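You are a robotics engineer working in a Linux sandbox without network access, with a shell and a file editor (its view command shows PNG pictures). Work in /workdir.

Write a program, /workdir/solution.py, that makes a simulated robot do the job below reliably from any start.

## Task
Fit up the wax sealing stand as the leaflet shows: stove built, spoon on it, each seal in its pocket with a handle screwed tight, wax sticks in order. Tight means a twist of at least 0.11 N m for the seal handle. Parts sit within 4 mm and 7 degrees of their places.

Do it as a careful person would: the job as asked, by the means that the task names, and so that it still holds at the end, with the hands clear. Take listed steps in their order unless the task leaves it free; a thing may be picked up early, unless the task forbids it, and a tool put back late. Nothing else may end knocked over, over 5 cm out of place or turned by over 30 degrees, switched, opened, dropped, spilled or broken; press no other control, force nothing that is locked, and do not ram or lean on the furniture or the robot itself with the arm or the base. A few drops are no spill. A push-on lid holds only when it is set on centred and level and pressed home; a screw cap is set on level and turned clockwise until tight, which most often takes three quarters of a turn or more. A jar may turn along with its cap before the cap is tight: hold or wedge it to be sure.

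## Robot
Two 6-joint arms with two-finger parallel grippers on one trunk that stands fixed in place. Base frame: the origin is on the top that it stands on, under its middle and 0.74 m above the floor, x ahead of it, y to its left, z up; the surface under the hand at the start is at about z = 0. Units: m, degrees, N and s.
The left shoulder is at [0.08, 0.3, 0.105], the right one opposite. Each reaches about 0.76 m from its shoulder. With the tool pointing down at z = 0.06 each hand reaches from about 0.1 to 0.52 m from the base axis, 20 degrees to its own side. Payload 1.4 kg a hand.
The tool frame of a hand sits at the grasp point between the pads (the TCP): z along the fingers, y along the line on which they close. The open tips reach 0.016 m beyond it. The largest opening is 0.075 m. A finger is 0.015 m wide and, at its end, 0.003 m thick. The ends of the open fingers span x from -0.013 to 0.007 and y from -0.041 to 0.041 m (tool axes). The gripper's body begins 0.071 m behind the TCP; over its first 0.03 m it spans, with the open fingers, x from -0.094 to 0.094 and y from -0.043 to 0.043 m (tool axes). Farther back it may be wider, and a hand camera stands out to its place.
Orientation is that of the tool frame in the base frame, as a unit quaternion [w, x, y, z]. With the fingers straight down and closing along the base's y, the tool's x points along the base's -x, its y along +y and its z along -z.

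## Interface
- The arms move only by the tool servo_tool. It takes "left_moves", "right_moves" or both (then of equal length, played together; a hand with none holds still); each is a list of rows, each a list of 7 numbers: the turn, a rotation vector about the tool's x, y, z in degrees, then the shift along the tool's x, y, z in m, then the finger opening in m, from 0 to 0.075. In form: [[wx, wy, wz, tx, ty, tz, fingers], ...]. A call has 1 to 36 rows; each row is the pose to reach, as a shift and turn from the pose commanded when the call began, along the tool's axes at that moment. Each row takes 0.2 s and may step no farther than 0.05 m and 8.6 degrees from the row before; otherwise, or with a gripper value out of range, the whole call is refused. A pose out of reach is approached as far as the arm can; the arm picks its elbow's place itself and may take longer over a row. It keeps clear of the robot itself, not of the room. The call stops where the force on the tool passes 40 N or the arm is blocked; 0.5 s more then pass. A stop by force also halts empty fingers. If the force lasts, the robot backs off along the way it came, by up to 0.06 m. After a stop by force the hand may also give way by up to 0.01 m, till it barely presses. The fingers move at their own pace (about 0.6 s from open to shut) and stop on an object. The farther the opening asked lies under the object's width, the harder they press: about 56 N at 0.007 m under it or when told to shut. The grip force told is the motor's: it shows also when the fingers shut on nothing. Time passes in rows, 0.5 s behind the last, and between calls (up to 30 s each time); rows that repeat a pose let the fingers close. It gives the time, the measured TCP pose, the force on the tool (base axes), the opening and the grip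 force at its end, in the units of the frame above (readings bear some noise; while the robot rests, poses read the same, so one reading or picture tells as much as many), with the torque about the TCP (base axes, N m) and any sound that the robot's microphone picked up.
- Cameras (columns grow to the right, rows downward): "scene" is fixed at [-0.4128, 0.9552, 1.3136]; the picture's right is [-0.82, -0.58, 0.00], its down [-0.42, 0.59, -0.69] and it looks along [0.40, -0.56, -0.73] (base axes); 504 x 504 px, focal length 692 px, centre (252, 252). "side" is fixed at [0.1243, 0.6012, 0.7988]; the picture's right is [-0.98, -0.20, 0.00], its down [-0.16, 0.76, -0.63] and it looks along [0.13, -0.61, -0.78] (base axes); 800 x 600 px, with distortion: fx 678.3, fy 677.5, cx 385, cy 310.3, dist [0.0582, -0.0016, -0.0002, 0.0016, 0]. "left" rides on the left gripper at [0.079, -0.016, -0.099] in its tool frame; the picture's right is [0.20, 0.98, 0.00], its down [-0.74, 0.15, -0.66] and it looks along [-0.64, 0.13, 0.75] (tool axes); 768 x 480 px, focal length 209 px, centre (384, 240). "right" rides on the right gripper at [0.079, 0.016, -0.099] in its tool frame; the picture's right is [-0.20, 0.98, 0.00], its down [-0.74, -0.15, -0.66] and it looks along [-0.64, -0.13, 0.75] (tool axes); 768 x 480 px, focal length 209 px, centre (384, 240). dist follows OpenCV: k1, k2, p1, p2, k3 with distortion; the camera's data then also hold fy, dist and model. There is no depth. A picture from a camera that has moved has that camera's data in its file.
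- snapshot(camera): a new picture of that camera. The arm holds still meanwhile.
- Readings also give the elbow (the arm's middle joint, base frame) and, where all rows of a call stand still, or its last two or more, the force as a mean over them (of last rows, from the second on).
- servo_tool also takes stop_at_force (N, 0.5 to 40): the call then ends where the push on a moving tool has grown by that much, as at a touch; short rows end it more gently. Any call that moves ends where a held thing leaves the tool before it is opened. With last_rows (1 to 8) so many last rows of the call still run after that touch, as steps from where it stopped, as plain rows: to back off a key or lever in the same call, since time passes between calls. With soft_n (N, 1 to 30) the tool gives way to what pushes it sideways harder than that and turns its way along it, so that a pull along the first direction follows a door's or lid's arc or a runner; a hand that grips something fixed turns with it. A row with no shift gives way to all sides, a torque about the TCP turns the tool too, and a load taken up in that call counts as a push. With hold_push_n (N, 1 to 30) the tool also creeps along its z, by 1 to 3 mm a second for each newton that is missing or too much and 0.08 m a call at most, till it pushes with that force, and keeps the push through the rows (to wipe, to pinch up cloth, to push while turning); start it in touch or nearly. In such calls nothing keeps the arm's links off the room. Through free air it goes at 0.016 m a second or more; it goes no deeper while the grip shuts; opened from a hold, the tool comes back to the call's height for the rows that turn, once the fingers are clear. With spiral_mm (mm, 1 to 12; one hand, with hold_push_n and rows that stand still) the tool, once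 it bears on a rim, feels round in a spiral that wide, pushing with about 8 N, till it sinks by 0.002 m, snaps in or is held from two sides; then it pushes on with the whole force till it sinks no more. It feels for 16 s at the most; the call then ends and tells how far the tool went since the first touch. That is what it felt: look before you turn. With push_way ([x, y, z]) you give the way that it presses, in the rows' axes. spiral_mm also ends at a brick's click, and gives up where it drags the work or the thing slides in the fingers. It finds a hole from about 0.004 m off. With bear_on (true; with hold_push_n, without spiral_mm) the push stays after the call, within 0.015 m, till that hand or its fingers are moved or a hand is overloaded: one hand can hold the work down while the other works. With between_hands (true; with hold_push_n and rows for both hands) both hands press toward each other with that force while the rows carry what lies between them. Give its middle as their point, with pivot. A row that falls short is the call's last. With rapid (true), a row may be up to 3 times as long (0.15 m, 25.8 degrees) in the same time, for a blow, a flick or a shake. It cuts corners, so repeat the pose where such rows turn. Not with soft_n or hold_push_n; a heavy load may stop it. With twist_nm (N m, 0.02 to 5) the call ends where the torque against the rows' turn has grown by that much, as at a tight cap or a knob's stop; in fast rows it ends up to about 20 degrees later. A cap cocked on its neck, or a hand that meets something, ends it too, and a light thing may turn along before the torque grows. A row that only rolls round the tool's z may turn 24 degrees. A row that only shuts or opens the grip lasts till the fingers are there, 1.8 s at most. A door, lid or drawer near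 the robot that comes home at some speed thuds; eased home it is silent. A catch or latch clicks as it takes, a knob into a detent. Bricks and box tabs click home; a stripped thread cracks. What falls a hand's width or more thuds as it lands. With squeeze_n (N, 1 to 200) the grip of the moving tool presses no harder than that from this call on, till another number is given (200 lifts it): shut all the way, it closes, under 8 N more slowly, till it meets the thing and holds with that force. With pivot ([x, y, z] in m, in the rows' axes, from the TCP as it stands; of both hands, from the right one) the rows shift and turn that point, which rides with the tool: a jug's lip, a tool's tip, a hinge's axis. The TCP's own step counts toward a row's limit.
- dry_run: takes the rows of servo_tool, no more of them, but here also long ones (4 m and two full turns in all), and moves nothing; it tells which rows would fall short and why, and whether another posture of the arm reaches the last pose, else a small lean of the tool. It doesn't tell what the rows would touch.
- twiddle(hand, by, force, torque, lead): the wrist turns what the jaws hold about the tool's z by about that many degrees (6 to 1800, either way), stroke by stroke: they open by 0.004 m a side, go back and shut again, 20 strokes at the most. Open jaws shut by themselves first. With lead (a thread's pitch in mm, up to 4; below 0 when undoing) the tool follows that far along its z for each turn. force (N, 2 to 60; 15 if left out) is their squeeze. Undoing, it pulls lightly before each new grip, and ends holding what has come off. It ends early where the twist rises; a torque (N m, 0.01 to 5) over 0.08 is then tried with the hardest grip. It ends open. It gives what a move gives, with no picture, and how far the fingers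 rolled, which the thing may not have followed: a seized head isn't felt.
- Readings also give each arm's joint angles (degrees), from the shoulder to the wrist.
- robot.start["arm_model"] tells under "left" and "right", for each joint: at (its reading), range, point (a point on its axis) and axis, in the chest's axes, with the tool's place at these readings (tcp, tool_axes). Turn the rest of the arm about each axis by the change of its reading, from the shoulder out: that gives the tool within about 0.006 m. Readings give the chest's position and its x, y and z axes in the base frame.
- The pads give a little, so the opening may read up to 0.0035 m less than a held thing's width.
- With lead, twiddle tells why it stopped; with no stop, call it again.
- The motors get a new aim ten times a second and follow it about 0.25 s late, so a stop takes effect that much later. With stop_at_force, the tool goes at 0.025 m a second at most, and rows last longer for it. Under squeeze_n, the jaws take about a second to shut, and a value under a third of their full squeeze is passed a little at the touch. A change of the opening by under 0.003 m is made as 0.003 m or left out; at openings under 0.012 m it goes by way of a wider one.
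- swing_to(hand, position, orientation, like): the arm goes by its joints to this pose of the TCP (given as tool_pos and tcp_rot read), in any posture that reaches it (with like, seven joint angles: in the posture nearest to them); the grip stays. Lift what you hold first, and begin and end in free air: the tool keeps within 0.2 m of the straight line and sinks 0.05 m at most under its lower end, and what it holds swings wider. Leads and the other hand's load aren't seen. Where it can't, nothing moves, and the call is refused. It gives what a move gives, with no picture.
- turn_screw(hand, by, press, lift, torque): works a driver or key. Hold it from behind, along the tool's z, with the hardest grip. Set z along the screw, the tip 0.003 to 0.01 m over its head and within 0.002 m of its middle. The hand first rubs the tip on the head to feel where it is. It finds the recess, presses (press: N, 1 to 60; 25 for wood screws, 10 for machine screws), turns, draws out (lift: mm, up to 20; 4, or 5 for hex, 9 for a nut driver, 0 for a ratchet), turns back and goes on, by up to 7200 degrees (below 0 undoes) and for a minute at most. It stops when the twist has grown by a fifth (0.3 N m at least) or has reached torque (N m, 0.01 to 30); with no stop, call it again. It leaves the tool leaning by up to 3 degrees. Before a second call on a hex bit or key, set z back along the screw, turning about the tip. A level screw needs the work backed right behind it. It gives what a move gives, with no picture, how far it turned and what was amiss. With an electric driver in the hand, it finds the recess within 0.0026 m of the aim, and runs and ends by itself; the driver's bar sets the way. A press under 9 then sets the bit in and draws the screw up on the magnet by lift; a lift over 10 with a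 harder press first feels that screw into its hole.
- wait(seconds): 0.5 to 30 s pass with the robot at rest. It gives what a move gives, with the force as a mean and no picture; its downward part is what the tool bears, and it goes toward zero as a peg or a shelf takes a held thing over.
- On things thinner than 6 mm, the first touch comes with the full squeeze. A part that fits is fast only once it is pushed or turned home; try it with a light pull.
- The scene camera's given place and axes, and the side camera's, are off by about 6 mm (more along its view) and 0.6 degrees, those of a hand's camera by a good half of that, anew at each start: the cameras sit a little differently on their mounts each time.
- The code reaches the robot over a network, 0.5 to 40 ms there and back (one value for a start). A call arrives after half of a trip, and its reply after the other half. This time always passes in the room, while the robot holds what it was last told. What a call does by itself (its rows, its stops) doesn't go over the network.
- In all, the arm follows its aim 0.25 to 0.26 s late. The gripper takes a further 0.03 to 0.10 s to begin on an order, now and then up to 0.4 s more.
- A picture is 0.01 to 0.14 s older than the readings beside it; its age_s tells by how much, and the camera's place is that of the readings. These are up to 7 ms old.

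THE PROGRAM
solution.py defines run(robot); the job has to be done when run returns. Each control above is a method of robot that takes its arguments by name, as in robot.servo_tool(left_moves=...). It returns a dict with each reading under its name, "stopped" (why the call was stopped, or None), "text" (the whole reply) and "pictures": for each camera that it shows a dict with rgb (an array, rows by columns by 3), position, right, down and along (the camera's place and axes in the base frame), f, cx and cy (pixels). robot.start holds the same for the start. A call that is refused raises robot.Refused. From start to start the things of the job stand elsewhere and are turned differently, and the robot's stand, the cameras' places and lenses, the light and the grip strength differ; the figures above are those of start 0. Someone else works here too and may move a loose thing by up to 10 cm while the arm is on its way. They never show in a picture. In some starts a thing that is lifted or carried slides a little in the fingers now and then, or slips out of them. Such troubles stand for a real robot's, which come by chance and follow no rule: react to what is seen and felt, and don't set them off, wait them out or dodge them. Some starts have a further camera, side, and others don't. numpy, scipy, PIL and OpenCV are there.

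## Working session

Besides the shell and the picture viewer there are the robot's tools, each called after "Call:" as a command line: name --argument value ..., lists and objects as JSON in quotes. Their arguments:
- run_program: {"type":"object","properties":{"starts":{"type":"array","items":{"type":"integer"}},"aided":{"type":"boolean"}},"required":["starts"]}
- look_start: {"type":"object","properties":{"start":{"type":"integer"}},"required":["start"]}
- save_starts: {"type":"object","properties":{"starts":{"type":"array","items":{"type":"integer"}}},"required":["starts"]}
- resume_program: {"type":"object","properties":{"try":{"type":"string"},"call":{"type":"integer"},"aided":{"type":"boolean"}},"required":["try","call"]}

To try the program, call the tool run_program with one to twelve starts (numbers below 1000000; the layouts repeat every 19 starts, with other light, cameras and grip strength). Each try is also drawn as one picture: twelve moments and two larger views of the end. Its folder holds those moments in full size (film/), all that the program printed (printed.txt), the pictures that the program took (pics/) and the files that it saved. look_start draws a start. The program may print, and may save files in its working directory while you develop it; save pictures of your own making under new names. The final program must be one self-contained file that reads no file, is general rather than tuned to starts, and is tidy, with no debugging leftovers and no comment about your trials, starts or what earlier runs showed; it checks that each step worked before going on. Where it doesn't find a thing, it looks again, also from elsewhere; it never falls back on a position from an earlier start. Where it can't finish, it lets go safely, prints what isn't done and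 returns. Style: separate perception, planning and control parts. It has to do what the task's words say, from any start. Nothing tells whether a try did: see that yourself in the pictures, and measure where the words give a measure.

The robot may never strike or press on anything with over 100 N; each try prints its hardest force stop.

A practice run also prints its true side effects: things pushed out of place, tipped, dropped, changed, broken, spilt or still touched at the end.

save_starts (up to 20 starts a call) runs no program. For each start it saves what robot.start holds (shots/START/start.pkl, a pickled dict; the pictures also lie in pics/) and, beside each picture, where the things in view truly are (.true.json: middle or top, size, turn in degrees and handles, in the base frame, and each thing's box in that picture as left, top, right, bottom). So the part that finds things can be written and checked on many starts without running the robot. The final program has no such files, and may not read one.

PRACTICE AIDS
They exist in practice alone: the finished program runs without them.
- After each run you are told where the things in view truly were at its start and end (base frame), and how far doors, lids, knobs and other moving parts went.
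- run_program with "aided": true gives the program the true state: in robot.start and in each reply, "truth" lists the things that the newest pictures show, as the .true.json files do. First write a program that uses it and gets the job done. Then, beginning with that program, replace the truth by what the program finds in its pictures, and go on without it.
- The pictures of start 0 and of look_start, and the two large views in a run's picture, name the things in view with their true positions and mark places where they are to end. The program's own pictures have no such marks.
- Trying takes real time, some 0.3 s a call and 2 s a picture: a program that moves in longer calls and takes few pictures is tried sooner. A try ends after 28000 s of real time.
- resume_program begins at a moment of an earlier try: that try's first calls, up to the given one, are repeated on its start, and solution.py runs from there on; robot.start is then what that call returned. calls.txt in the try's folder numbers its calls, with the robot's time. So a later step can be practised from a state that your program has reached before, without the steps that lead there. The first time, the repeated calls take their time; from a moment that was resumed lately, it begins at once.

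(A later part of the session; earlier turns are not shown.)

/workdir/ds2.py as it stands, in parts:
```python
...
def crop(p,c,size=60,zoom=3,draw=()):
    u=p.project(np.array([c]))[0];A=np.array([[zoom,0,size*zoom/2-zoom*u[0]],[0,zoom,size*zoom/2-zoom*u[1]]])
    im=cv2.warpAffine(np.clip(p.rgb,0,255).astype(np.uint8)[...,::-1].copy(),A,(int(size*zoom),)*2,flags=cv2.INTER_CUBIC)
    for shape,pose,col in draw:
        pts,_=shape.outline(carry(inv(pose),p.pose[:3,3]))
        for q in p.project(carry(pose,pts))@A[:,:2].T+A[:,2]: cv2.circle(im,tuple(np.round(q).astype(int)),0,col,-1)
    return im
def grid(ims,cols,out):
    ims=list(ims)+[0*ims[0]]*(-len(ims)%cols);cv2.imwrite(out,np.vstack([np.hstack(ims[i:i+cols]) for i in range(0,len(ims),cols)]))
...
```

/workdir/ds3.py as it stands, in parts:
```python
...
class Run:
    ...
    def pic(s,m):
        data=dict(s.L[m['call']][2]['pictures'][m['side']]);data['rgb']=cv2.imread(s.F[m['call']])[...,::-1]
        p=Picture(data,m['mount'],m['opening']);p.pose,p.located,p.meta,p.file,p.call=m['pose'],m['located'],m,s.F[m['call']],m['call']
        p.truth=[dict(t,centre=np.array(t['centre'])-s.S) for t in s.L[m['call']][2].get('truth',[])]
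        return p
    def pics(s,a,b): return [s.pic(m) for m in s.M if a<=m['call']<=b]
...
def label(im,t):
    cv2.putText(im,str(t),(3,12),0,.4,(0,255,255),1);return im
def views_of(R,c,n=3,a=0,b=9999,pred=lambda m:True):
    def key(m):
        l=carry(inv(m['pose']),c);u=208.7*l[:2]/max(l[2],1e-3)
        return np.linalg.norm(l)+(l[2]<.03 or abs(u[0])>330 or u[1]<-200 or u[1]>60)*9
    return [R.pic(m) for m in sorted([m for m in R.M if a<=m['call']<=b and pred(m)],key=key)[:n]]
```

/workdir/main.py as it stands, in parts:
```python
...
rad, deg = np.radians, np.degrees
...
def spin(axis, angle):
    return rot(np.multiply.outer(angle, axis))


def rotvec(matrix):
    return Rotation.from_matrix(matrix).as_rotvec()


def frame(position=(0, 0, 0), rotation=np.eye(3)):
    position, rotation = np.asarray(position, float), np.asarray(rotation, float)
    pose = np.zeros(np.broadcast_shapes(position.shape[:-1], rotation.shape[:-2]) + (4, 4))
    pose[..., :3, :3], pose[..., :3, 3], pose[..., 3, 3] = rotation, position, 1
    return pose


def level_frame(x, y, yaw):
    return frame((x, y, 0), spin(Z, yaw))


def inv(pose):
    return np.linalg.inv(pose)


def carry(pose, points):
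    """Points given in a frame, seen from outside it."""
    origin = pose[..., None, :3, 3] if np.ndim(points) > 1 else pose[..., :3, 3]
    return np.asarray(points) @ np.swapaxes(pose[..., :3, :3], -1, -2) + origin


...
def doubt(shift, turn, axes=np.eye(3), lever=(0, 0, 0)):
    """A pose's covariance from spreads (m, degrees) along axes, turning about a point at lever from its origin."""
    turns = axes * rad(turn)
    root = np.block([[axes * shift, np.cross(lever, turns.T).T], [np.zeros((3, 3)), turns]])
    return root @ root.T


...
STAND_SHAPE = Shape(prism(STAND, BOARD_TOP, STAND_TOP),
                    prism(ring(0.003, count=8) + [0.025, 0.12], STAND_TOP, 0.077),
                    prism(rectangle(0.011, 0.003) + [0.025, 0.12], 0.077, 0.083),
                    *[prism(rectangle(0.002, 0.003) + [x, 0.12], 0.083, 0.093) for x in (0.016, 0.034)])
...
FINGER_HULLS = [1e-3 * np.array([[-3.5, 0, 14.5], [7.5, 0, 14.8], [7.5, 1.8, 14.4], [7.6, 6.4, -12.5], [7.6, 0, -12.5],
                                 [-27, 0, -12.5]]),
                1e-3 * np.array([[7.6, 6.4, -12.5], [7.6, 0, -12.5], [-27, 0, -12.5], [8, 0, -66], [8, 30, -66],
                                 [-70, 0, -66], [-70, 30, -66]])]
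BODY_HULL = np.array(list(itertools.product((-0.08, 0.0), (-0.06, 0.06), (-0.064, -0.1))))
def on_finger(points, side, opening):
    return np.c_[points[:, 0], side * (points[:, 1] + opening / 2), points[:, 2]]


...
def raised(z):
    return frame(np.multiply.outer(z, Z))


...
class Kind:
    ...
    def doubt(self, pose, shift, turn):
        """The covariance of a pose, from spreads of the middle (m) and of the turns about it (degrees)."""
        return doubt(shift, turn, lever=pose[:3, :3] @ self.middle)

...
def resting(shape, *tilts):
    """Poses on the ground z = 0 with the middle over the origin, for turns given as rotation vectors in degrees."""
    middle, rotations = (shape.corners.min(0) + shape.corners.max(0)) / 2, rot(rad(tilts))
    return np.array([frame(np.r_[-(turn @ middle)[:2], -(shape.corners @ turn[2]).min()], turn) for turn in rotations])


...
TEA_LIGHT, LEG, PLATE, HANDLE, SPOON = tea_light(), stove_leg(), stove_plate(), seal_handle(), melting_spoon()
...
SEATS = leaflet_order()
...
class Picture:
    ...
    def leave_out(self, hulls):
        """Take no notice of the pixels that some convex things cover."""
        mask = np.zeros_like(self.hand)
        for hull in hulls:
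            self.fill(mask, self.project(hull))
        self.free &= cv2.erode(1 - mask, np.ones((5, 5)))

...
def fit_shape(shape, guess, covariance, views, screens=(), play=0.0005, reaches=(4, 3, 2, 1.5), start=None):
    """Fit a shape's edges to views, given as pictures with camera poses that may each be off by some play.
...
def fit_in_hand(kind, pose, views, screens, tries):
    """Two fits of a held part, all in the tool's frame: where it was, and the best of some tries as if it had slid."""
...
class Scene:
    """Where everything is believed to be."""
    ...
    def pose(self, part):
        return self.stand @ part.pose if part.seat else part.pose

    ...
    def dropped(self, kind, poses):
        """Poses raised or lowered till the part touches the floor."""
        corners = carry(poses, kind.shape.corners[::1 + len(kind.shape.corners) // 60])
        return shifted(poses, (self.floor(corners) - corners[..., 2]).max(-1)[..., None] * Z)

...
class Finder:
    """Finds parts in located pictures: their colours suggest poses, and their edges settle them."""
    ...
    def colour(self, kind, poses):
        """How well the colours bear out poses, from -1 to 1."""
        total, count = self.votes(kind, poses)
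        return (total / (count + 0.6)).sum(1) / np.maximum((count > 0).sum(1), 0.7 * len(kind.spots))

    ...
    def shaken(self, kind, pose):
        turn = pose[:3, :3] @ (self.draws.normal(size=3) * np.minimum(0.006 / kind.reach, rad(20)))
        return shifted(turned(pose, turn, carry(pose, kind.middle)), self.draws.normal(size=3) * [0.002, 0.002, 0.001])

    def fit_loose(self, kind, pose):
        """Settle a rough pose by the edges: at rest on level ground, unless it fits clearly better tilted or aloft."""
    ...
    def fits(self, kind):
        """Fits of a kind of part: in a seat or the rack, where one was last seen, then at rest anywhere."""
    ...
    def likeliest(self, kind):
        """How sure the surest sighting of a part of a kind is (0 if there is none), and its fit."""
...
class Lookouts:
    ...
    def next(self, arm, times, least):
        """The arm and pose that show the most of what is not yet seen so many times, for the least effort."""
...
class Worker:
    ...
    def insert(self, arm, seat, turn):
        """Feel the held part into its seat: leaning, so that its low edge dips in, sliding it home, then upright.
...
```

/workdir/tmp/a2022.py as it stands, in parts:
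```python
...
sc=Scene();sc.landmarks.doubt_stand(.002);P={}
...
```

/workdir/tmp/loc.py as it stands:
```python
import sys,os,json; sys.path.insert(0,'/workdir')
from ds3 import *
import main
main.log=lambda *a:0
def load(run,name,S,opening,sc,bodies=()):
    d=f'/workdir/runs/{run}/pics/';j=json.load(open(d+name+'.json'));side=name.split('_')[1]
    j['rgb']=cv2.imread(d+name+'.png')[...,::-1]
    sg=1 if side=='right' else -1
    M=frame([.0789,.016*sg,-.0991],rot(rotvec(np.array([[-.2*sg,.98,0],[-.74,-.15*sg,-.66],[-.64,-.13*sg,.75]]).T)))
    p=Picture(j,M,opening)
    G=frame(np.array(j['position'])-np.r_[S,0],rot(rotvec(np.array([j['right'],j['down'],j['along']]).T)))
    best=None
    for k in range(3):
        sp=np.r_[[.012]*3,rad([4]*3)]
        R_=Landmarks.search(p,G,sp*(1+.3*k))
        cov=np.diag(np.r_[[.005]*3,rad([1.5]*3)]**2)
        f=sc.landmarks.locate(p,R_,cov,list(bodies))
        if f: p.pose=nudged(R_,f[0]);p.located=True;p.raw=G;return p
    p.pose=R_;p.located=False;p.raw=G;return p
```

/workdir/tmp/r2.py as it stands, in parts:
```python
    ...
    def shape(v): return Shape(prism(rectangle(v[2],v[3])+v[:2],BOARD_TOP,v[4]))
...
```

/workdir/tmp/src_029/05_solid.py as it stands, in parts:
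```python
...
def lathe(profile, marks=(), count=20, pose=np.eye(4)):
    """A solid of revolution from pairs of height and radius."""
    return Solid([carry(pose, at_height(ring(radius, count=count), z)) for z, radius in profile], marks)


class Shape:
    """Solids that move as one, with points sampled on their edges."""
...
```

```bash
cd /workdir && cat > tmp/wit.py <<'EOF'
import sys,os; sys.path.insert(0,'/workdir')
from ds3 import *
import main
main.log=lambda *a:0
K={s.kind.name:s.kind for s in SEATS}
part=int(sys.argv[1])
runs=sorted(os.path.basename(os.path.dirname(f)) for f in glob.glob('/workdir/runs/02[3-8]*/pics.pkl'))[part::2]
def fih(kind,pose,views,screens,tries,pl):
    f0=main.fit_shape
    def g(shape,guess,cov,v,sc=(),play=.0005,*a,**k): return f0(shape,guess,cov,v,sc,np.array([.0001,pl][:len(v)]),*a,**k)
    main.fit_shape=g
    try: return main.fit_in_hand(kind,pose,views,screens,tries)
    finally: main.fit_shape=f0
out=[]
for run in runs:
    try: R=Run(run)
    except Exception as e: continue
    M=R.M
    for i,m in enumerate(M):
        if i and m['load'] is None and M[i-1]['load'] and M[i-1]['side']!=m['side'] and m['located'] and i+1<len(M) and M[i+1]['load']:
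            h=M[i-1];j=i-1
            while M[j-1]['load'] and M[j-1]['side']==h['side']: j-=1
            known=M[j]['load'][1];kind=K[h['load'][0]]
            e=i+1
            while e+1<len(M) and M[e+1]['load'] and M[e+1]['side']==h['side']: e+=1
            if e+1>=len(M) or M[e+1]['side']!=h['side']: continue
            end=M[e];S=level_frame(*end['stand'])
            seat=min((s for s in SEATS if s.kind is kind),key=lambda s:np.linalg.norm((S@s.pose-end['tool']@end['load'][1])[:3,3]))
            if np.linalg.norm((S@seat.pose-end['tool']@end['load'][1])[:3,3])>.005: continue
            a,b,c=R.pic(h),R.pic(m),R.pic(end);tool=h['tool'];cam=inv(tool)@b.pose
            b.leave_out(carry(tool,x) for x in [on_finger(x,np.sign(cam[1,3]),h['opening']) for x in FINGER_HULLS]+[BODY_HULL])
            scr=[(STAND_SHAPE,inv(tool)@S)];res={}
            for pl in (.0001,.0005,.001):
                kept,best=fih(kind,known,[(a,a.mount),(b,cam)],scr,30,pl)
                fit=best if best.support>kept.support+.025 else kept
                k2,_=main.fit_in_hand(kind,fit.pose,[(c,c.mount)],[(STAND_SHAPE,inv(end['tool'])@S)],0)
                res[pl]=(fit.support,fit.pose,k2.pose)
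            out.append(dict(run=run,call=m['call'],kind=kind.name,known=known,res=res,seat=S@seat.pose,tool=end['tool']))
            print(run,m['call'],kind.name,*['| %.2f %s'%(v[0],((end['tool']@v[2]-S@seat.pose)[:3,3]*1e3).round(1)) for v in res.values()],flush=True)
            pickle.dump(out,open(f'/workdir/tmp/wit{part}.pkl','wb'))
EOF
(timeout 560 ./py tmp/wit.py 0 > tmp/wit0.txt 2>&1 &) ; timeout 560 ./py tmp/wit.py 1 > tmp/wit1.txt 2>&1; sleep 5; wc -l tmp/wit?.txt; head -20 tmp/wit0.txt
```

```text
   75 tmp/wit0.txt
   69 tmp/wit1.txt
  144 total
023_start1011 138 stove leg | 0.63 [-0.7 -0.2 -0. ] | 0.64 [-0.8 -0.1 -0. ] | 0.64 [-0.8 -0.1  0.1]
023_start1011 260 stove leg | 0.55 [-0.9  0.2 -0.1] | 0.54 [-0.4  0.3 -0.3] | 0.56 [ 0.2  0.2 -0.2]
023_start1011 516 seal handle | 0.61 [-0.6 -0.5  0.3] | 0.63 [-0.6 -0.4  0.3] | 0.67 [-0.4 -0.4  0.6]
023_start1011 648 seal handle | 0.56 [0.5 0.3 0.5] | 0.58 [0.3 0.2 0.5] | 0.60 [0.  0.  0.4]
023_start1011 748 seal handle | 0.52 [-1.3 -0.1  0.9] | 0.55 [-1.4 -0.3  0.9] | 0.57 [-1.8 -0.6  0.8]
023_start1011 931 blue wax stick | 0.65 [-0.5  0.4  0.7] | 0.65 [-0.5  0.4  0.7] | 0.66 [-0.5  0.4  0.8]
023_start1013 425 seal handle | 0.51 [-0.4 -0.9 -0. ] | 0.60 [-1.  -0.5 -0.2] | 0.70 [-0.5 -0.7 -0.1]
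023_start1013 671 red wax stick | 0.63 [-0.9  0.3  0.2] | 0.63 [-0.9  0.3  0.3] | 0.65 [-0.8  0.4  0.3]
023_start38 87 tea light | 0.57 [-1.2  0.1  1.8] | 0.61 [-1.1  0.1  1.8] | 0.60 [-0.5 -0.2  1.5]
023_start38 113 stove leg | 0.67 [-1.1  0.1  1. ] | 0.67 [-1.2  0.1  1.1] | 0.67 [-1.1 -0.   0.3]
023_start38 139 stove leg | 0.53 [-1.3  0.  -0.1] | 0.55 [-1.3  0.  -0.1] | 0.53 [-1.4  0.1 -0.1]
023_start38 168 stove leg | 0.57 [-1.8  0.3  1. ] | 0.57 [-1.8  0.3  1.1] | 0.57 [-1.9  0.4  1.1]
023_start38 308 seal handle | 0.50 [-0.9  0.   0.3] | 0.51 [-0.9  0.   0.4] | 0.52 [-0.8 -0.   0.2]
023_start38 394 seal handle | 0.56 [ 0.3 -0.6 -0.5] | 0.58 [ 0.2 -0.7 -0.5] | 0.60 [ 0.2 -0.7 -0.5]
023_start38 515 seal handle | 0.59 [-1.5 -0.9  0.7] | 0.65 [-1.4 -0.8  0.7] | 0.65 [-1.1 -0.7  0.7]
023_start38 628 melting spoon | 0.44 [-2.   1.3 -0.3] | 0.45 [-2.   1.3 -0.2] | 0.45 [-2.   1.5 -0.1]
023_start38 657 red wax stick | 0.70 [-1.6 -0.1 -0.5] | 0.70 [-1.5 -0.1 -0.5] | 0.69 [-1.4 -0.  -0.5]
023_start38 687 green wax stick | 0.62 [-1.2  0.2 -0.4] | 0.62 [-1.1  0.2 -0.4] | 0.62 [-0.9  0.2 -0.4]
023_start38 717 blue wax stick | 0.68 [-1.6  0.2 -0.1] | 0.67 [-1.3  0.3 -0.5] | 0.67 [-1.   0.3 -0.5]
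023_start40 79 tea light | 0.44 [-0.9  0.1  0.3] | 0.53 [-0.8 -0.   0.6] | 0.60 [-0.7  0.   0.8]
```

```bash
cd /workdir && cat > tmp/wit2.py <<'EOF'
import sys; sys.path.insert(0,'/workdir')
from ds3 import *
O=sum((pickle.load(open(f'/workdir/tmp/wit{k}.pkl','rb')) for k in (0,1)),[])
for g in ('handle','leg','stick','seal','spoon','plate','light'):
    L=[o for o in O if o['kind'].endswith(g)]
    if not L: continue
    for pl in (.0001,.0005,.001):
        E=np.array([(o['tool']@o['res'][pl][2]-o['seat'])[:3,3]*1e3 for o in L]);s=[o['res'][pl][0] for o in L]
        W=np.array([(o['tool']@o['res'][pl][1]-o['seat'])[:3,3]*1e3 for o in L])
        print(g,len(L),pl,'sup %.2f'%np.mean(s),'mean',E.mean(0).round(2),'sd %.2f %.2f %.2f'%tuple(E.std(0)),'rms xy %.2f'%np.sqrt((E[:,:2]**2).sum(1).mean()),'max xy %.1f z %.1f %.1f'%(np.linalg.norm(E[:,:2],axis=1).max(),E[:,2].min(),E[:,2].max()),'| raw sd %.2f %.2f %.2f'%tuple(W.std(0)))
for o in O:
    d=[np.linalg.norm(carry(o['res'][a][1]-o['res'][b][1],np.array([[0,0,0.]])))*1e3 for a,b in ((.0001,.0005),(.0001,.001))]
    if max(d)>1.3: print(o['run'],o['call'],o['kind'],*['| %.2f %s'%(v[0],((o['tool']@v[2]-o['seat'])[:3,3]*1e3).round(1)) for v in o['res'].values()])
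EOF
./py tmp/wit2.py
```

```text
handle 49 0.0001 sup 0.52 mean [-0.2 -0.1  0.3] sd 1.14 0.83 0.55 rms xy 1.44 max xy 3.3 z -0.8 1.5 | raw sd 1.19 0.92 0.58
handle 49 0.0005 sup 0.56 mean [-0.4 -0.2  0.4] sd 1.01 0.82 0.53 rms xy 1.37 max xy 3.8 z -0.7 1.5 | raw sd 1.08 0.95 0.54
handle 49 0.001 sup 0.59 mean [-0.3 -0.2  0.4] sd 0.92 0.83 0.53 rms xy 1.30 max xy 3.9 z -0.5 1.6 | raw sd 0.97 0.94 0.52
leg 28 0.0001 sup 0.61 mean [-0.9  0.2  0.2] sd 0.83 0.61 1.28 rms xy 1.38 max xy 4.9 z -4.0 4.6 | raw sd 0.83 0.62 1.28
leg 28 0.0005 sup 0.61 mean [-0.9  0.2  0.2] sd 0.83 0.60 1.30 rms xy 1.36 max xy 4.9 z -4.0 4.9 | raw sd 0.83 0.61 1.30
leg 28 0.001 sup 0.62 mean [-0.9  0.2  0.1] sd 0.87 0.61 1.29 rms xy 1.39 max xy 5.0 z -3.9 4.8 | raw sd 0.87 0.62 1.29
stick 42 0.0001 sup 0.65 mean [-0.8  0.3  0.1] sd 0.63 0.42 0.54 rms xy 1.12 max xy 2.5 z -1.9 1.4 | raw sd 0.69 0.44 0.54
stick 42 0.0005 sup 0.65 mean [-0.7  0.3  0. ] sd 0.59 0.42 0.54 rms xy 1.06 max xy 2.5 z -1.9 1.4 | raw sd 0.67 0.45 0.54
stick 42 0.001 sup 0.66 mean [-0.6  0.3 -0. ] sd 0.59 0.44 0.53 rms xy 1.00 max xy 2.5 z -1.8 1.4 | raw sd 0.66 0.47 0.54
seal 2 0.0001 sup 0.51 mean [-1.   0.8 -0.7] sd 0.07 0.09 0.31 rms xy 1.29 max xy 1.3 z -1.0 -0.4 | raw sd 0.01 0.11 0.39
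seal 2 0.0005 sup 0.51 mean [-1.1  0.2 -0.2] sd 0.24 0.44 0.11 rms xy 1.20 max xy 1.3 z -0.4 -0.1 | raw sd 0.33 0.47 0.25
seal 2 0.001 sup 0.58 mean [-1.1  0.1  0. ] sd 0.21 0.52 0.08 rms xy 1.19 max xy 1.3 z -0.0 0.1 | raw sd 0.29 0.46 0.16
spoon 15 0.0001 sup 0.50 mean [-0.9  1.2 -0.5] sd 0.94 0.58 0.75 rms xy 1.90 max xy 2.9 z -1.5 1.4 | raw sd 1.05 0.53 0.82
spoon 15 0.0005 sup 0.51 mean [-1.   1.3 -0.4] sd 0.85 0.55 0.84 rms xy 1.96 max xy 3.0 z -1.5 1.6 | raw sd 0.93 0.51 0.74
spoon 15 0.001 sup 0.52 mean [-1.1  1.3 -0.2] sd 0.79 0.69 0.94 rms xy 1.98 max xy 3.3 z -1.4 1.8 | raw sd 0.85 0.62 0.86
plate 1 0.0001 sup 0.68 mean [-1.1  0.6  0.7] sd 0.00 0.00 0.00 rms xy 1.21 max xy 1.2 z 0.7 0.7 | raw sd 0.00 0.00 0.00
plate 1 0.0005 sup 0.69 mean [-0.8  0.6  0.6] sd 0.00 0.00 0.00 rms xy 1.04 max xy 1.0 z 0.6 0.6 | raw sd 0.00 0.00 0.00
plate 1 0.001 sup 0.71 mean [-0.7  0.6  0.5] sd 0.00 0.00 0.00 rms xy 0.92 max xy 0.9 z 0.5 0.5 | raw sd 0.00 0.00 0.00
light 10 0.0001 sup 0.55 mean [-0.7  0.1  1.2] sd 0.29 0.29 0.59 rms xy 0.78 max xy 1.2 z 0.3 2.5 | raw sd 0.34 0.28 0.64
light 10 0.0005 sup 0.60 mean [-0.5 -0.   1.1] sd 0.27 0.34 0.69 rms xy 0.69 max xy 1.1 z 0.6 3.0 | raw sd 0.28 0.29 0.67
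light 10 0.001 sup 0.64 mean [-0.4 -0.   1.2] sd 0.24 0.39 0.78 rms xy 0.63 max xy 0.9 z 0.8 3.5 | raw sd 0.27 0.35 0.74
024_start2002 241 oval seal | 0.50 [-0.9  0.9 -1. ] | 0.49 [-1.3 -0.3 -0.4] | 0.58 [-1.3 -0.4 -0. ]
024_start2006 555 melting spoon | 0.55 [-0.8  1.   1.4] | 0.54 [-1.5  1.   1.6] | 0.54 [-1.6  1.1  1.8]
024_start2010 722 blue wax stick | 0.64 [-0.9  0.6 -0.7] | 0.64 [-0.9  0.6 -0.7] | 0.62 [-0.9  0.9  0.8]
026_start3004 571 melting spoon | 0.43 [ 1.7  1.3 -0.2] | 0.46 [1.4 1.2 0.2] | 0.53 [0.6 1.1 1.7]
024_start2003 387 seal handle | 0.53 [-1.4  1.9  0.6] | 0.54 [-2.6  2.7  0.6] | 0.54 [-2.7  2.8  0.7]
024_start2005 599 seal handle | 0.45 [2.5 0.7 0.9] | 0.48 [ 1.2 -0.1  1.2] | 0.53 [ 1.  -0.2  1.2]
024_start2009 479 seal handle | 0.42 [3.1 1.1 1.1] | 0.49 [-1.8 -0.9  0.1] | 0.52 [-1.2 -0.7  0.3]
024_start2009 588 melting spoon | 0.40 [ 0.3  0.4 -0.1] | 0.40 [-0.4  1.4  0.8] | 0.41 [ 0.4  0.4 -0.2]
026_start3005 189 stove leg | 0.62 [-0.9  0.6  1. ] | 0.62 [-0.9  0.6  0.9] | 0.63 [-1.1  0.7 -1.8]
028_start3022 494 blue wax stick | 0.77 [-1.   0.5  0.2] | 0.77 [-1.   0.5  0.2] | 0.76 [ 0.1  0.7 -0.4]
```

```bash
cd /workdir && cat tmp/a2022.py; cat > tmp/s1.py <<'EOF'
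import sys; sys.path.insert(0,'/workdir/tmp')
from loc import *
P,st=pickle.load(open('/workdir/tmp/a2022.pkl','rb'));sc=Scene();sc.landmarks.stand=st
for n,p in P.items(): print(n,p.located,(p.pose[:3,3]*1e3).round(),p.opening)
EOF
./py tmp/s1.py; grep -n "def sharpest" -A14 src/*.py; cat runs/029_start2022/printed.txt | head -20
```

```text
import sys; sys.path.insert(0,'/workdir/tmp')
from loc import *
sc=Scene();sc.landmarks.doubt_stand(.002);P={}
for n,o in [(617,.075),(620,.075),(622,.075),(625,.075),(628,.024),(631,.024),(634,.024),(650,.026),(653,.026),(656,.075),(658,.075),(660,.075),(664,.024),(667,.024),(670,.024),(974,.075),(976,.075),(978,.075),(980,.075)]:
    p=P[n]=load('029_start2022','%d_left'%n,[.407,.04],o,sc);print(n,p.located,fmt(gap(p.pose,p.raw)),sc.landmarks.stand*1e3,flush=True)
pickle.dump((P,sc.landmarks.stand),open('/workdir/tmp/a2022.pkl','wb'))
617 True [-253.   11.  127.] 0.075
620 True [-219.   91.  171.] 0.075
622 True [-136.    4.  199.] 0.075
625 True [-209.  -40.  197.] 0.075
628 True [-260.   53.  113.] 0.024
631 True [-260.   51.   93.] 0.024
634 True [-260.   31.   81.] 0.024
650 True [-256.  127.   88.] 0.026
653 True [-263.  137.  116.] 0.026
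656 True [-230.  122.  162.] 0.075
658 True [-183.  148.  179.] 0.075
660 True [-139.  140.  211.] 0.075
664 True [-130.  208.  166.] 0.024
667 True [-130.  206.  151.] 0.024
670 True [-130.  207.  141.] 0.024
974 True [-66.  52. 210.] 0.075
976 False [-135.  -25.  191.] 0.075
978 False [-109.  -73.  244.] 0.075
980 True [-96. 119. 236.] 0.075
src/20_picture.py:117:def sharpest(pictures, kind, pose):
src/20_picture.py-118-    """The few pictures that show a part at a pose best."""
src/20_picture.py-119-    return sorted(pictures, key=lambda picture: -picture.sharpness(carry(pose, kind.spots[:, :3])))[:4]
src/20_picture.py-120-
src/20_picture.py-121-
src/20_picture.py-122-def normals_of(tangents):
src/20_picture.py-123-    return np.c_[tangents[:, 1], -tangents[:, 0]]
src/20_picture.py-124-
src/20_picture.py-125-
src/20_picture.py-126-def profiles(image, pixels, tangents, across, along=(-0.8, 0.0, 0.8)):
src/20_picture.py-127-    """The image's values across edges, averaged along them: edge x place x channel."""
src/20_picture.py-128-    along = np.broadcast_to(along, (len(pixels), np.shape(along)[-1]))
src/20_picture.py-129-    places = (pixels[:, None, None] + tangents[:, None, None] * along[:, :, None, None]
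src/20_picture.py-130-              + normals_of(tangents)[:, None, None] * across[:, None]).astype(np.float32)
src/20_picture.py-131-    values = cv2.remap(image, places.reshape(len(pixels), -1, 2), None, cv2.INTER_LINEAR, None, cv2.BORDER_REPLICATE)
Trouble: the seal handle is not where it was.
Trouble: the seal handle is not where it was.
Trouble: stopped in row 7 (left hand): the held thing left the tool; the commanded pose is now the measured one.
Trouble: stopped in row 14 (left hand): the held thing left the tool; the commanded pose is now the measured one.
Trouble: there is no way to take the green wax stick to its place.
Trouble: there is no way to take the green wax stick to its place.
Trouble: there is no way to take the green wax stick to its place.
Trouble: there is no way to take the green wax stick to its place.
Trouble: stopped in row 13 (left hand): the held thing left the tool; the commanded pose is now the measured one.
The stand is fitted up.
```

```bash
cd /workdir && cat > tmp/s2.py <<'EOF'
import sys; sys.path.insert(0,'/workdir/tmp')
from loc import *
FL=raised(.0122)@frame(rotation=spin(X,np.pi))@raised(-.0122)
def both(sc,pics,pose,n=1):
    F=Finder(sc,pics);out=[]
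    for G in (pose,pose@FL):
        f=F.fit_loose(SPOON,G);out.append(f)
    return out
SPOON.rests=resting(SPOON.shape,(0,3.4,0),rad(1)**-1*rotvec(spin(Y,rad(-3.7))@spin(X,np.pi)))
print(SPOON.rests.round(4)[:,:3]*100)
if __name__=='__main__':
    P,st=pickle.load(open('/workdir/tmp/a2022.pkl','rb'));sc=Scene();sc.landmarks.stand=st;sc.robot=frame([-.407,-.04,0])
    ims=[]
    for g,h in [((617,620,622,625),(628,631)),((650,653,656,658,660),(664,667,670))]:
        pics=[P[n] for n in g];F=Finder(sc,pics)
        for f in F.fits(SPOON): print('  ',(carry(f.pose,SPOON.middle)*1e3).round(),f.pose[2,:3].round(2)*100,f.count,'%.2f %.2f'%(f.support,F.colour(SPOON,f.pose[None])[0]))
        s,f=F.likeliest(SPOON)
        for gg in (g,h):
            r=both(sc,[P[n] for n in gg],f.pose);print(gg,[('%.2f'%x.support,x.count,x.pose[2,:3].round(2)*100) for x in r])
            for n in gg[-2:]:
                p=P[n];c=carry(f.pose,.03*X);size=209*.13/np.linalg.norm(c-p.pose[:3,3])
                ims.append(label(cv2.resize(crop(p,c,size,300/size,[(SPOON.shape,r[0].pose,(0,255,0))]),(300,300)),n))
    grid(ims,4,'/workdir/tmp/v.png')
EOF
./py tmp/s2.py
```

```text
[[[  99.8    0.     5.9   -4.3]
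  [   0.   100.     0.    -0. ]
  [  -5.9    0.    99.8    0. ]]

 [[  99.8   -0.     6.5   -4.3]
  [   0.  -100.    -0.     0. ]
  [   6.5    0.   -99.8    1.5]]]
   [-255.  -73.    3.] [ -1. -42.  91.] 604 0.53 0.24
   [-22. -33.  45.] [ -6.  -0. 100.] 302 0.15 -0.05
   [ -1. -38.  46.] [ -6.   0. 100.] 293 0.20 0.00
   [-27. -46.  68.] [-49.  -1.  87.] 195 0.24 0.05
   [-257.  -72.    9.] [   6.   -0. -100.] 718 0.31 0.35
   [-19. -31.  47.] [   7.    0. -100.] 353 0.15 0.07
   [ -2. -38.  47.] [   7.    0. -100.] 349 0.16 0.02
   [ 10. -51.  47.] [   7.    0. -100.] 363 0.16 -0.01Traceback (most recent call last):
  File "/workdir/tmp/s2.py", line 19, in <module>
    r=both(sc,[P[n] for n in gg],f.pose);print(gg,[('%.2f'%x.support,x.count,x.pose[2,:3].round(2)*100) for x in r])
                                 ^^^^^^
AttributeError: 'NoneType' object has no attribute 'pose'
```

```bash
cd /workdir && cat > tmp/s3.py <<'EOF'
from s2 import *
P,st=pickle.load(open('/workdir/tmp/a2022.pkl','rb'));sc=Scene();sc.landmarks.stand=st;sc.robot=frame([-.407,-.04,0])
ims=[]
for g,h in [((617,620,622,625),(628,631)),((650,653,656,658,660),(664,667,670))]:
    pics=[P[n] for n in g];F=Finder(sc,pics)
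    fs=list(F.fits(SPOON))
    for f in fs: print('  ',(carry(f.pose,SPOON.middle)*1e3).round(),f.pose[2,:3].round(2)*100,f.count,'%.2f %.2f'%(f.support,F.colour(SPOON,f.pose[None])[0]))
    f=max(fs,key=lambda f:f.support)
    for gg in (g,h):
        r=both(sc,[P[n] for n in gg],f.pose);print(gg,[('%.2f'%x.support,x.count,x.pose[2,:3].round(2)*100,(x.pose[:3,3]*1e3).round(1)) for x in r])
        for n in gg[-2:]:
            p=P[n];c=carry(f.pose,.02*X);size=209*.1/np.linalg.norm(c-p.pose[:3,3])
            ims.append(label(cv2.resize(crop(p,c,size,400/size,[]),(400,400)),n))
grid(ims,4,'/workdir/tmp/v.png')
EOF
cd tmp && ../py s3.py
```

```text
[[[  99.8    0.     5.9   -4.3]
  [   0.   100.     0.    -0. ]
  [  -5.9    0.    99.8    0. ]]

 [[  99.8   -0.     6.5   -4.3]
  [   0.  -100.    -0.     0. ]
  [   6.5    0.   -99.8    1.5]]]
   [-255.  -73.    3.] [ -1. -42.  91.] 604 0.53 0.24
   [-22. -33.  45.] [ -6.  -0. 100.] 302 0.15 -0.05
   [ -1. -38.  46.] [ -6.   0. 100.] 293 0.20 0.00
   [-27. -46.  68.] [-49.  -1.  87.] 195 0.24 0.05
   [-257.  -72.    9.] [   6.   -0. -100.] 718 0.31 0.35
   [-19. -31.  47.] [   7.    0. -100.] 353 0.15 0.07
   [ -2. -38.  47.] [   7.    0. -100.] 349 0.16 0.02
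   [ 10. -51.  47.] [   7.    0. -100.] 363 0.16 -0.01
(617, 620, 622, 625) [('0.55', 606, array([ -1., -36.,  93.]), array([-256.9, -115.8,   -5. ])), ('0.43', 703, array([ -3.,  35., -93.]), array([-266.2, -114.6,   18.6]))]
(628, 631) [('0.68', 266, array([ -3., -24.,  97.]), array([-258.9, -116.3,   -4.6])), ('0.66', 262, array([ -2.,  38., -93.]), array([-266.5, -114.2,   18.7]))]
   [-142.  182.   12.] [-0. 31. 95.] 623 0.66 0.77
   [-197.  151.   15.] [ -6.  -0. 100.] 391 0.39 0.19
   [-143.  184.   18.] [ -2. -34. -94.] 712 0.58 0.78
   [-142.  184.   18.] [ -3. -29. -96.] 716 0.56 0.75
   [-143.  184.   18.] [ -2. -33. -94.] 712 0.58 0.79
   [-200.  149.   17.] [   6.   -0. -100.] 382 0.34 0.21
(650, 653, 656, 658, 660) [('0.67', 627, array([-0., 35., 94.]), array([-103. ,  200.4,    3.7])), ('0.58', 713, array([ -2., -33., -94.]), array([-107.5,  207.9,   27.3]))]
(664, 667, 670) [('0.60', 448, array([ -6.,  -0., 100.]), array([-105.4,  205.4,    9.1])), ('0.58', 569, array([ -3., -36., -93.]), array([-108.2,  208. ,   29.2]))]
```

View /workdir/tmp/v.png

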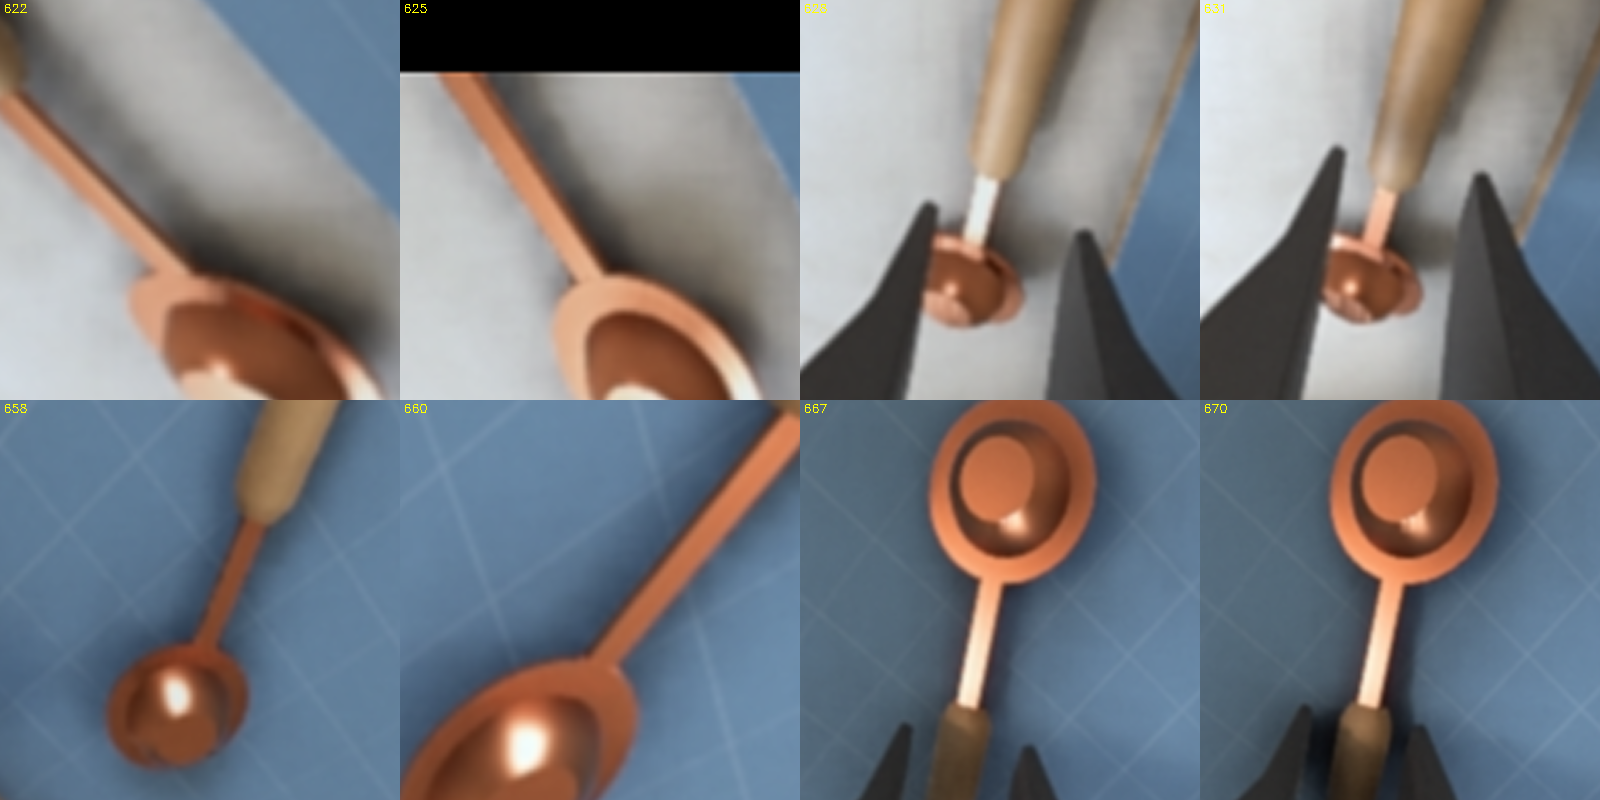

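```bash
cd /workdir && cat src/05_solid.py && cat > tmp/s4.py <<'EOF'
from s2 import *
P,st=pickle.load(open('/workdir/tmp/a2022.pkl','rb'));sc=Scene();sc.landmarks.stand=st;sc.robot=frame([-.407,-.04,0])
BARE=Shape(lathe([(0.012, 0.017), (0.0135, 0.017)]),*SPOON.shape.solids[2:])
ims=[]
for g in [(617,620,622,625,628,631),(650,653,656,658,660,664,667,670)]:
    pics=[P[n] for n in g];F=Finder(sc,pics)
    f=max(F.fits(SPOON),key=lambda f:f.support);G=f.pose if f.pose[2,2]<0 else f.pose@FL
    views=[(p,p.pose) for p in pics]
    f=max((fit_shape(BARE,G,SPOON.doubt(G,[.003]*3,[10]*3),views,[],.001,start=F.shaken(SPOON,G)) for _ in range(20)),key=lambda f:f.support)
    print(f.support,f.pose[2]*1e3,sc.dropped(SPOON,f.pose)[2,3]*1e3)
    for z in (-.002,-.001,0,.001,.002,.003,.004):
        print(z,[ '%.2f'%fit_shape(Shape(lathe([(z,r),(z+.0005,r+.0005)])),f.pose,doubt([.0002]*3,[.2]*3),views,[],.0005,(2,1.5)).support for r in (.004,.005,.006,.0065,.007,.0075,.008,.009)])
    for n in g:
        p=P[n];c=carry(f.pose,.008*Z);size=209*.05/np.linalg.norm(c-p.pose[:3,3])
        ims.append(label(cv2.resize(crop(p,c,size,320/size,[(SPOON.shape,f.pose,(0,255,0))]),(320,320)),n))
grid(ims,5,'/workdir/tmp/v.png')
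EOF
cd tmp && ../py s4.py
```

```text
class Solid:
    """A stack of rings with equal corner counts, bottom to top; each pair of rings spans a convex piece."""

    def __init__(self, rings, marks=()):
        """Marks are further outlines on the top (+1) or bottom (-1) face, as (corners, face)."""
        self.rings = np.array(rings, float)
        low, high = self.rings[:-1], self.rings[1:]
        sides = unit(np.cross(np.roll(high, -1, 1) - low, high - np.roll(low, -1, 1)))
        top = unit(np.cross(high[-1], np.roll(high[-1], -1, 0)).sum(0))
        normals = np.concatenate([sides, np.broadcast_to([top, -top], (len(sides), 2, 3))], 1)
        anchors = np.concatenate([low, high[:, :1], low[:, :1]], 1)
        self.planes = np.concatenate([normals, np.sum(normals * anchors, -1, keepdims=True)], -1)
        faces = np.concatenate([np.broadcast_to(-top, sides[:1].shape), sides, np.broadcast_to(top, sides[:1].shape)])
        edges = [(self.rings, np.roll(self.rings, -1, 1), faces[:-1], faces[1:]),
                 (low, high, np.roll(sides, 1, 1), sides)]
        edges += [(corners, np.roll(corners, -1, 0), np.tile(face * top, (len(corners), 1)), 0 * corners)
                  for corners, face in marks]
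        self.edges = np.concatenate([np.stack(group, -2).reshape(-1, 4, 3) for group in edges])

    def crosses(self, points, eye):
        """Whether the lines from points to an eye pass through this solid."""
        heights = points @ self.planes[..., :3].reshape(-1, 3).T - self.planes[..., 3].ravel() + 3e-4
        rates = (eye - points) @ self.planes[..., :3].reshape(-1, 3).T
        shares = (-heights / np.where(rates == 0, 1e-12, rates)).reshape(len(points), *self.planes.shape[:2])
        leaving = rates.reshape(shares.shape) >= 0
        first, last = np.where(leaving, 0, shares).max(-1), np.where(leaving, shares, 1).min(-1)
        return (np.maximum(first, 0) < np.minimum(last, 1)).any(-1)

    def distance(self, points):
        """How far points are from this solid, at least; negative inside."""
        heights = points @ self.planes[..., :3].reshape(-1, 3).T - self.planes[..., 3].ravel()
        return heights.reshape(len(points), *self.planes.shape[:2]).max(-1).min(-1)


def prism(corners, bottom, top, marks=()):
    return Solid([at_height(corners, bottom), at_height(corners, top)], marks)


def lathe(profile, marks=(), count=20, pose=np.eye(4)):
    """A solid of revolution from pairs of height and radius."""
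    return Solid([carry(pose, at_height(ring(radius, count=count), z)) for z, radius in profile], marks)


class Shape:
    """Solids that move as one, with points sampled on their edges."""

    def __init__(self, *solids):
        self.solids = solids
        self.corners = np.vstack([solid.rings.reshape(-1, 3) for solid in solids])
        starts, ends, left, right = np.concatenate([solid.edges for solid in solids]).swapaxes(0, 1)
        lengths = np.linalg.norm(ends - starts, axis=1)
        counts = np.ceil(lengths / 0.003).astype(int)
        edge = np.repeat(np.arange(len(counts)), counts)
        shares = np.concatenate([(np.arange(count) + 0.5) / count for count in counts])
        self.points = starts[edge] + (ends - starts)[edge] * shares[:, None]
        self.directions, self.left, self.right = unit(ends - starts)[edge], left[edge], right[edge]
        self.sharp = np.sum(self.left * self.right, 1) < 0.65

    def crosses(self, points, eye):
        return np.any([solid.crosses(points, eye) for solid in self.solids], 0)

    def distance(self, points):
        return np.min([solid.distance(points) for solid in self.solids], 0)

    def outline(self, eye):
        """The edge points that show from an eye, and the edges' directions."""
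        sights = eye - self.points
        left, right = np.sum(self.left * sights, 1) > 0, np.sum(self.right * sights, 1) > 0
        shown = (left != right) | (left & right & self.sharp)
        shown &= np.abs(np.sum(unit(sights) * self.directions, 1)) < 0.93
        shown[shown] = ~self.crosses(self.points[shown], eye)
        return self.points[shown], self.directions[shown]


[[[  99.8    0.     5.9   -4.3]
  [   0.   100.     0.    -0. ]
  [  -5.9    0.    99.8    0. ]]

 [[  99.8   -0.     6.5   -4.3]
  [   0.  -100.    -0.     0. ]
  [   6.5    0.   -99.8    1.5]]]
0.5834557055246645 [ -44.3  261.7 -964.1   20.4] 21.40976286653207
-0.002 ['0.14', '0.09', '0.05', '0.05', '0.08', '0.12', '0.14', '0.11']
-0.001 ['0.12', '0.15', '0.09', '0.11', '0.15', '0.16', '0.16', '0.16']
0 ['0.11', '0.19', '0.29', '0.29', '0.23', '0.19', '0.20', '0.15']
0.001 ['0.09', '0.21', '0.46', '0.49', '0.34', '0.23', '0.20', '0.12']
0.002 ['0.07', '0.28', '0.49', '0.54', '0.44', '0.32', '0.21', '0.12']
0.003 ['0.18', '0.28', '0.32', '0.37', '0.38', '0.36', '0.30', '0.16']
0.004 ['0.23', '0.20', '0.19', '0.20', '0.20', '0.24', '0.27', '0.27']
0.7360438916355886 [ -26.5 -347.7 -937.2   28.5] 28.185765006202438
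-0.002 ['0.14', '0.12', '0.26', '0.29', '0.16', '0.20', '0.14', '0.12']
-0.001 ['0.13', '0.14', '0.27', '0.39', '0.19', '0.14', '0.17', '0.13']
0 ['0.12', '0.17', '0.37', '0.49', '0.28', '0.12', '0.11', '0.18']
0.001 ['0.11', '0.18', '0.46', '0.66', '0.43', '0.21', '0.07', '0.17']
0.002 ['0.07', '0.17', '0.45', '0.68', '0.55', '0.40', '0.20', '0.16']
0.003 ['0.06', '0.13', '0.26', '0.44', '0.50', '0.46', '0.40', '0.20']
0.004 ['0.07', '0.12', '0.19', '0.19', '0.25', '0.36', '0.38', '0.26']
```

View /workdir/tmp/v.png

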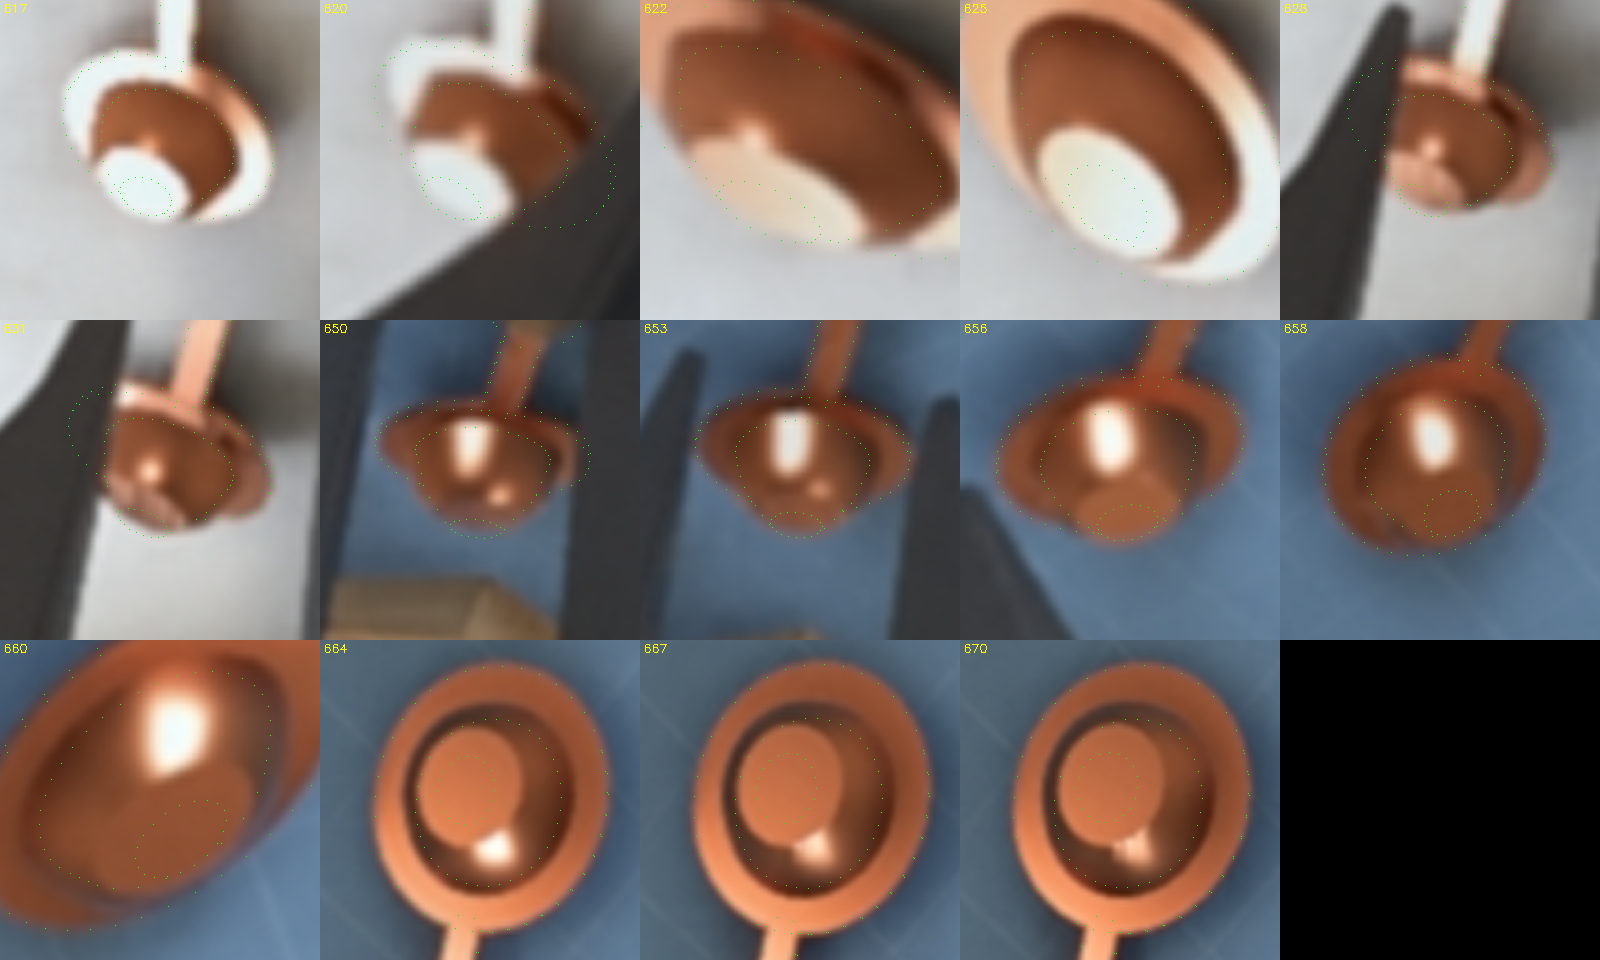

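```bash
cd /workdir && cat > tmp/s5.py <<'EOF'
from s2 import *
runs=sorted(os.path.basename(os.path.dirname(f)) for f in glob.glob('/workdir/runs/02[2-6]*/pics.pkl'))
D=[]
for run in runs:
    try: R=Run(run)
    except Exception: continue
    M=R.M;i=next((i for i,m in enumerate(M) if m['load'] and 'spoon' in m['load'][0]),None)
    if i is None: continue
    pose=M[i-1]['tool']@M[i]['load'][1];c=carry(pose,.01*Z)
    near=[R.pic(m) for m in M[i-3:i]]
    far=views_of(R,c,4,0,M[min(len(M)-1,30)]['call'],lambda m:m['located'] and not m['load'])
    e=i
    while e+1<len(M) and M[e+1]['load']: e+=1
    after=[R.pic(m) for m in M[e+1:e+3] if m['side']==M[i]['side']]
    for p in near+far+after: p.truth=None
    D.append(dict(run=run,pose=pose,near=near,far=far,after=after,stand=M[i]['stand'],robot=R.S))
    if len(D)>=24: break
pickle.dump(D,open('/workdir/tmp/spoons.pkl','wb'))
ims=[]
for d in D[:10]:
    for p in (d['near'][0],d['far'][0]):
        c=carry(d['pose'],.008*Z);size=209*.05/np.linalg.norm(c-p.pose[:3,3])
        ims.append(label(cv2.resize(crop(p,c,size,260/size,[]),(260,260)),d['run'][-6:]))
grid(ims,6,'/workdir/tmp/v.png');print(len(D))
EOF
cd tmp && ../py s5.py; ls -la spoons.pkl
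```

```text
[[[  99.8    0.     5.9   -4.3]
  [   0.   100.     0.    -0. ]
  [  -5.9    0.    99.8    0. ]]

 [[  99.8   -0.     6.5   -4.3]
  [   0.  -100.    -0.     0. ]
  [   6.5    0.   -99.8    1.5]]]
24
-rw-r--r-- 1 agent agent 1721407251 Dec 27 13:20 spoons.pkl
```

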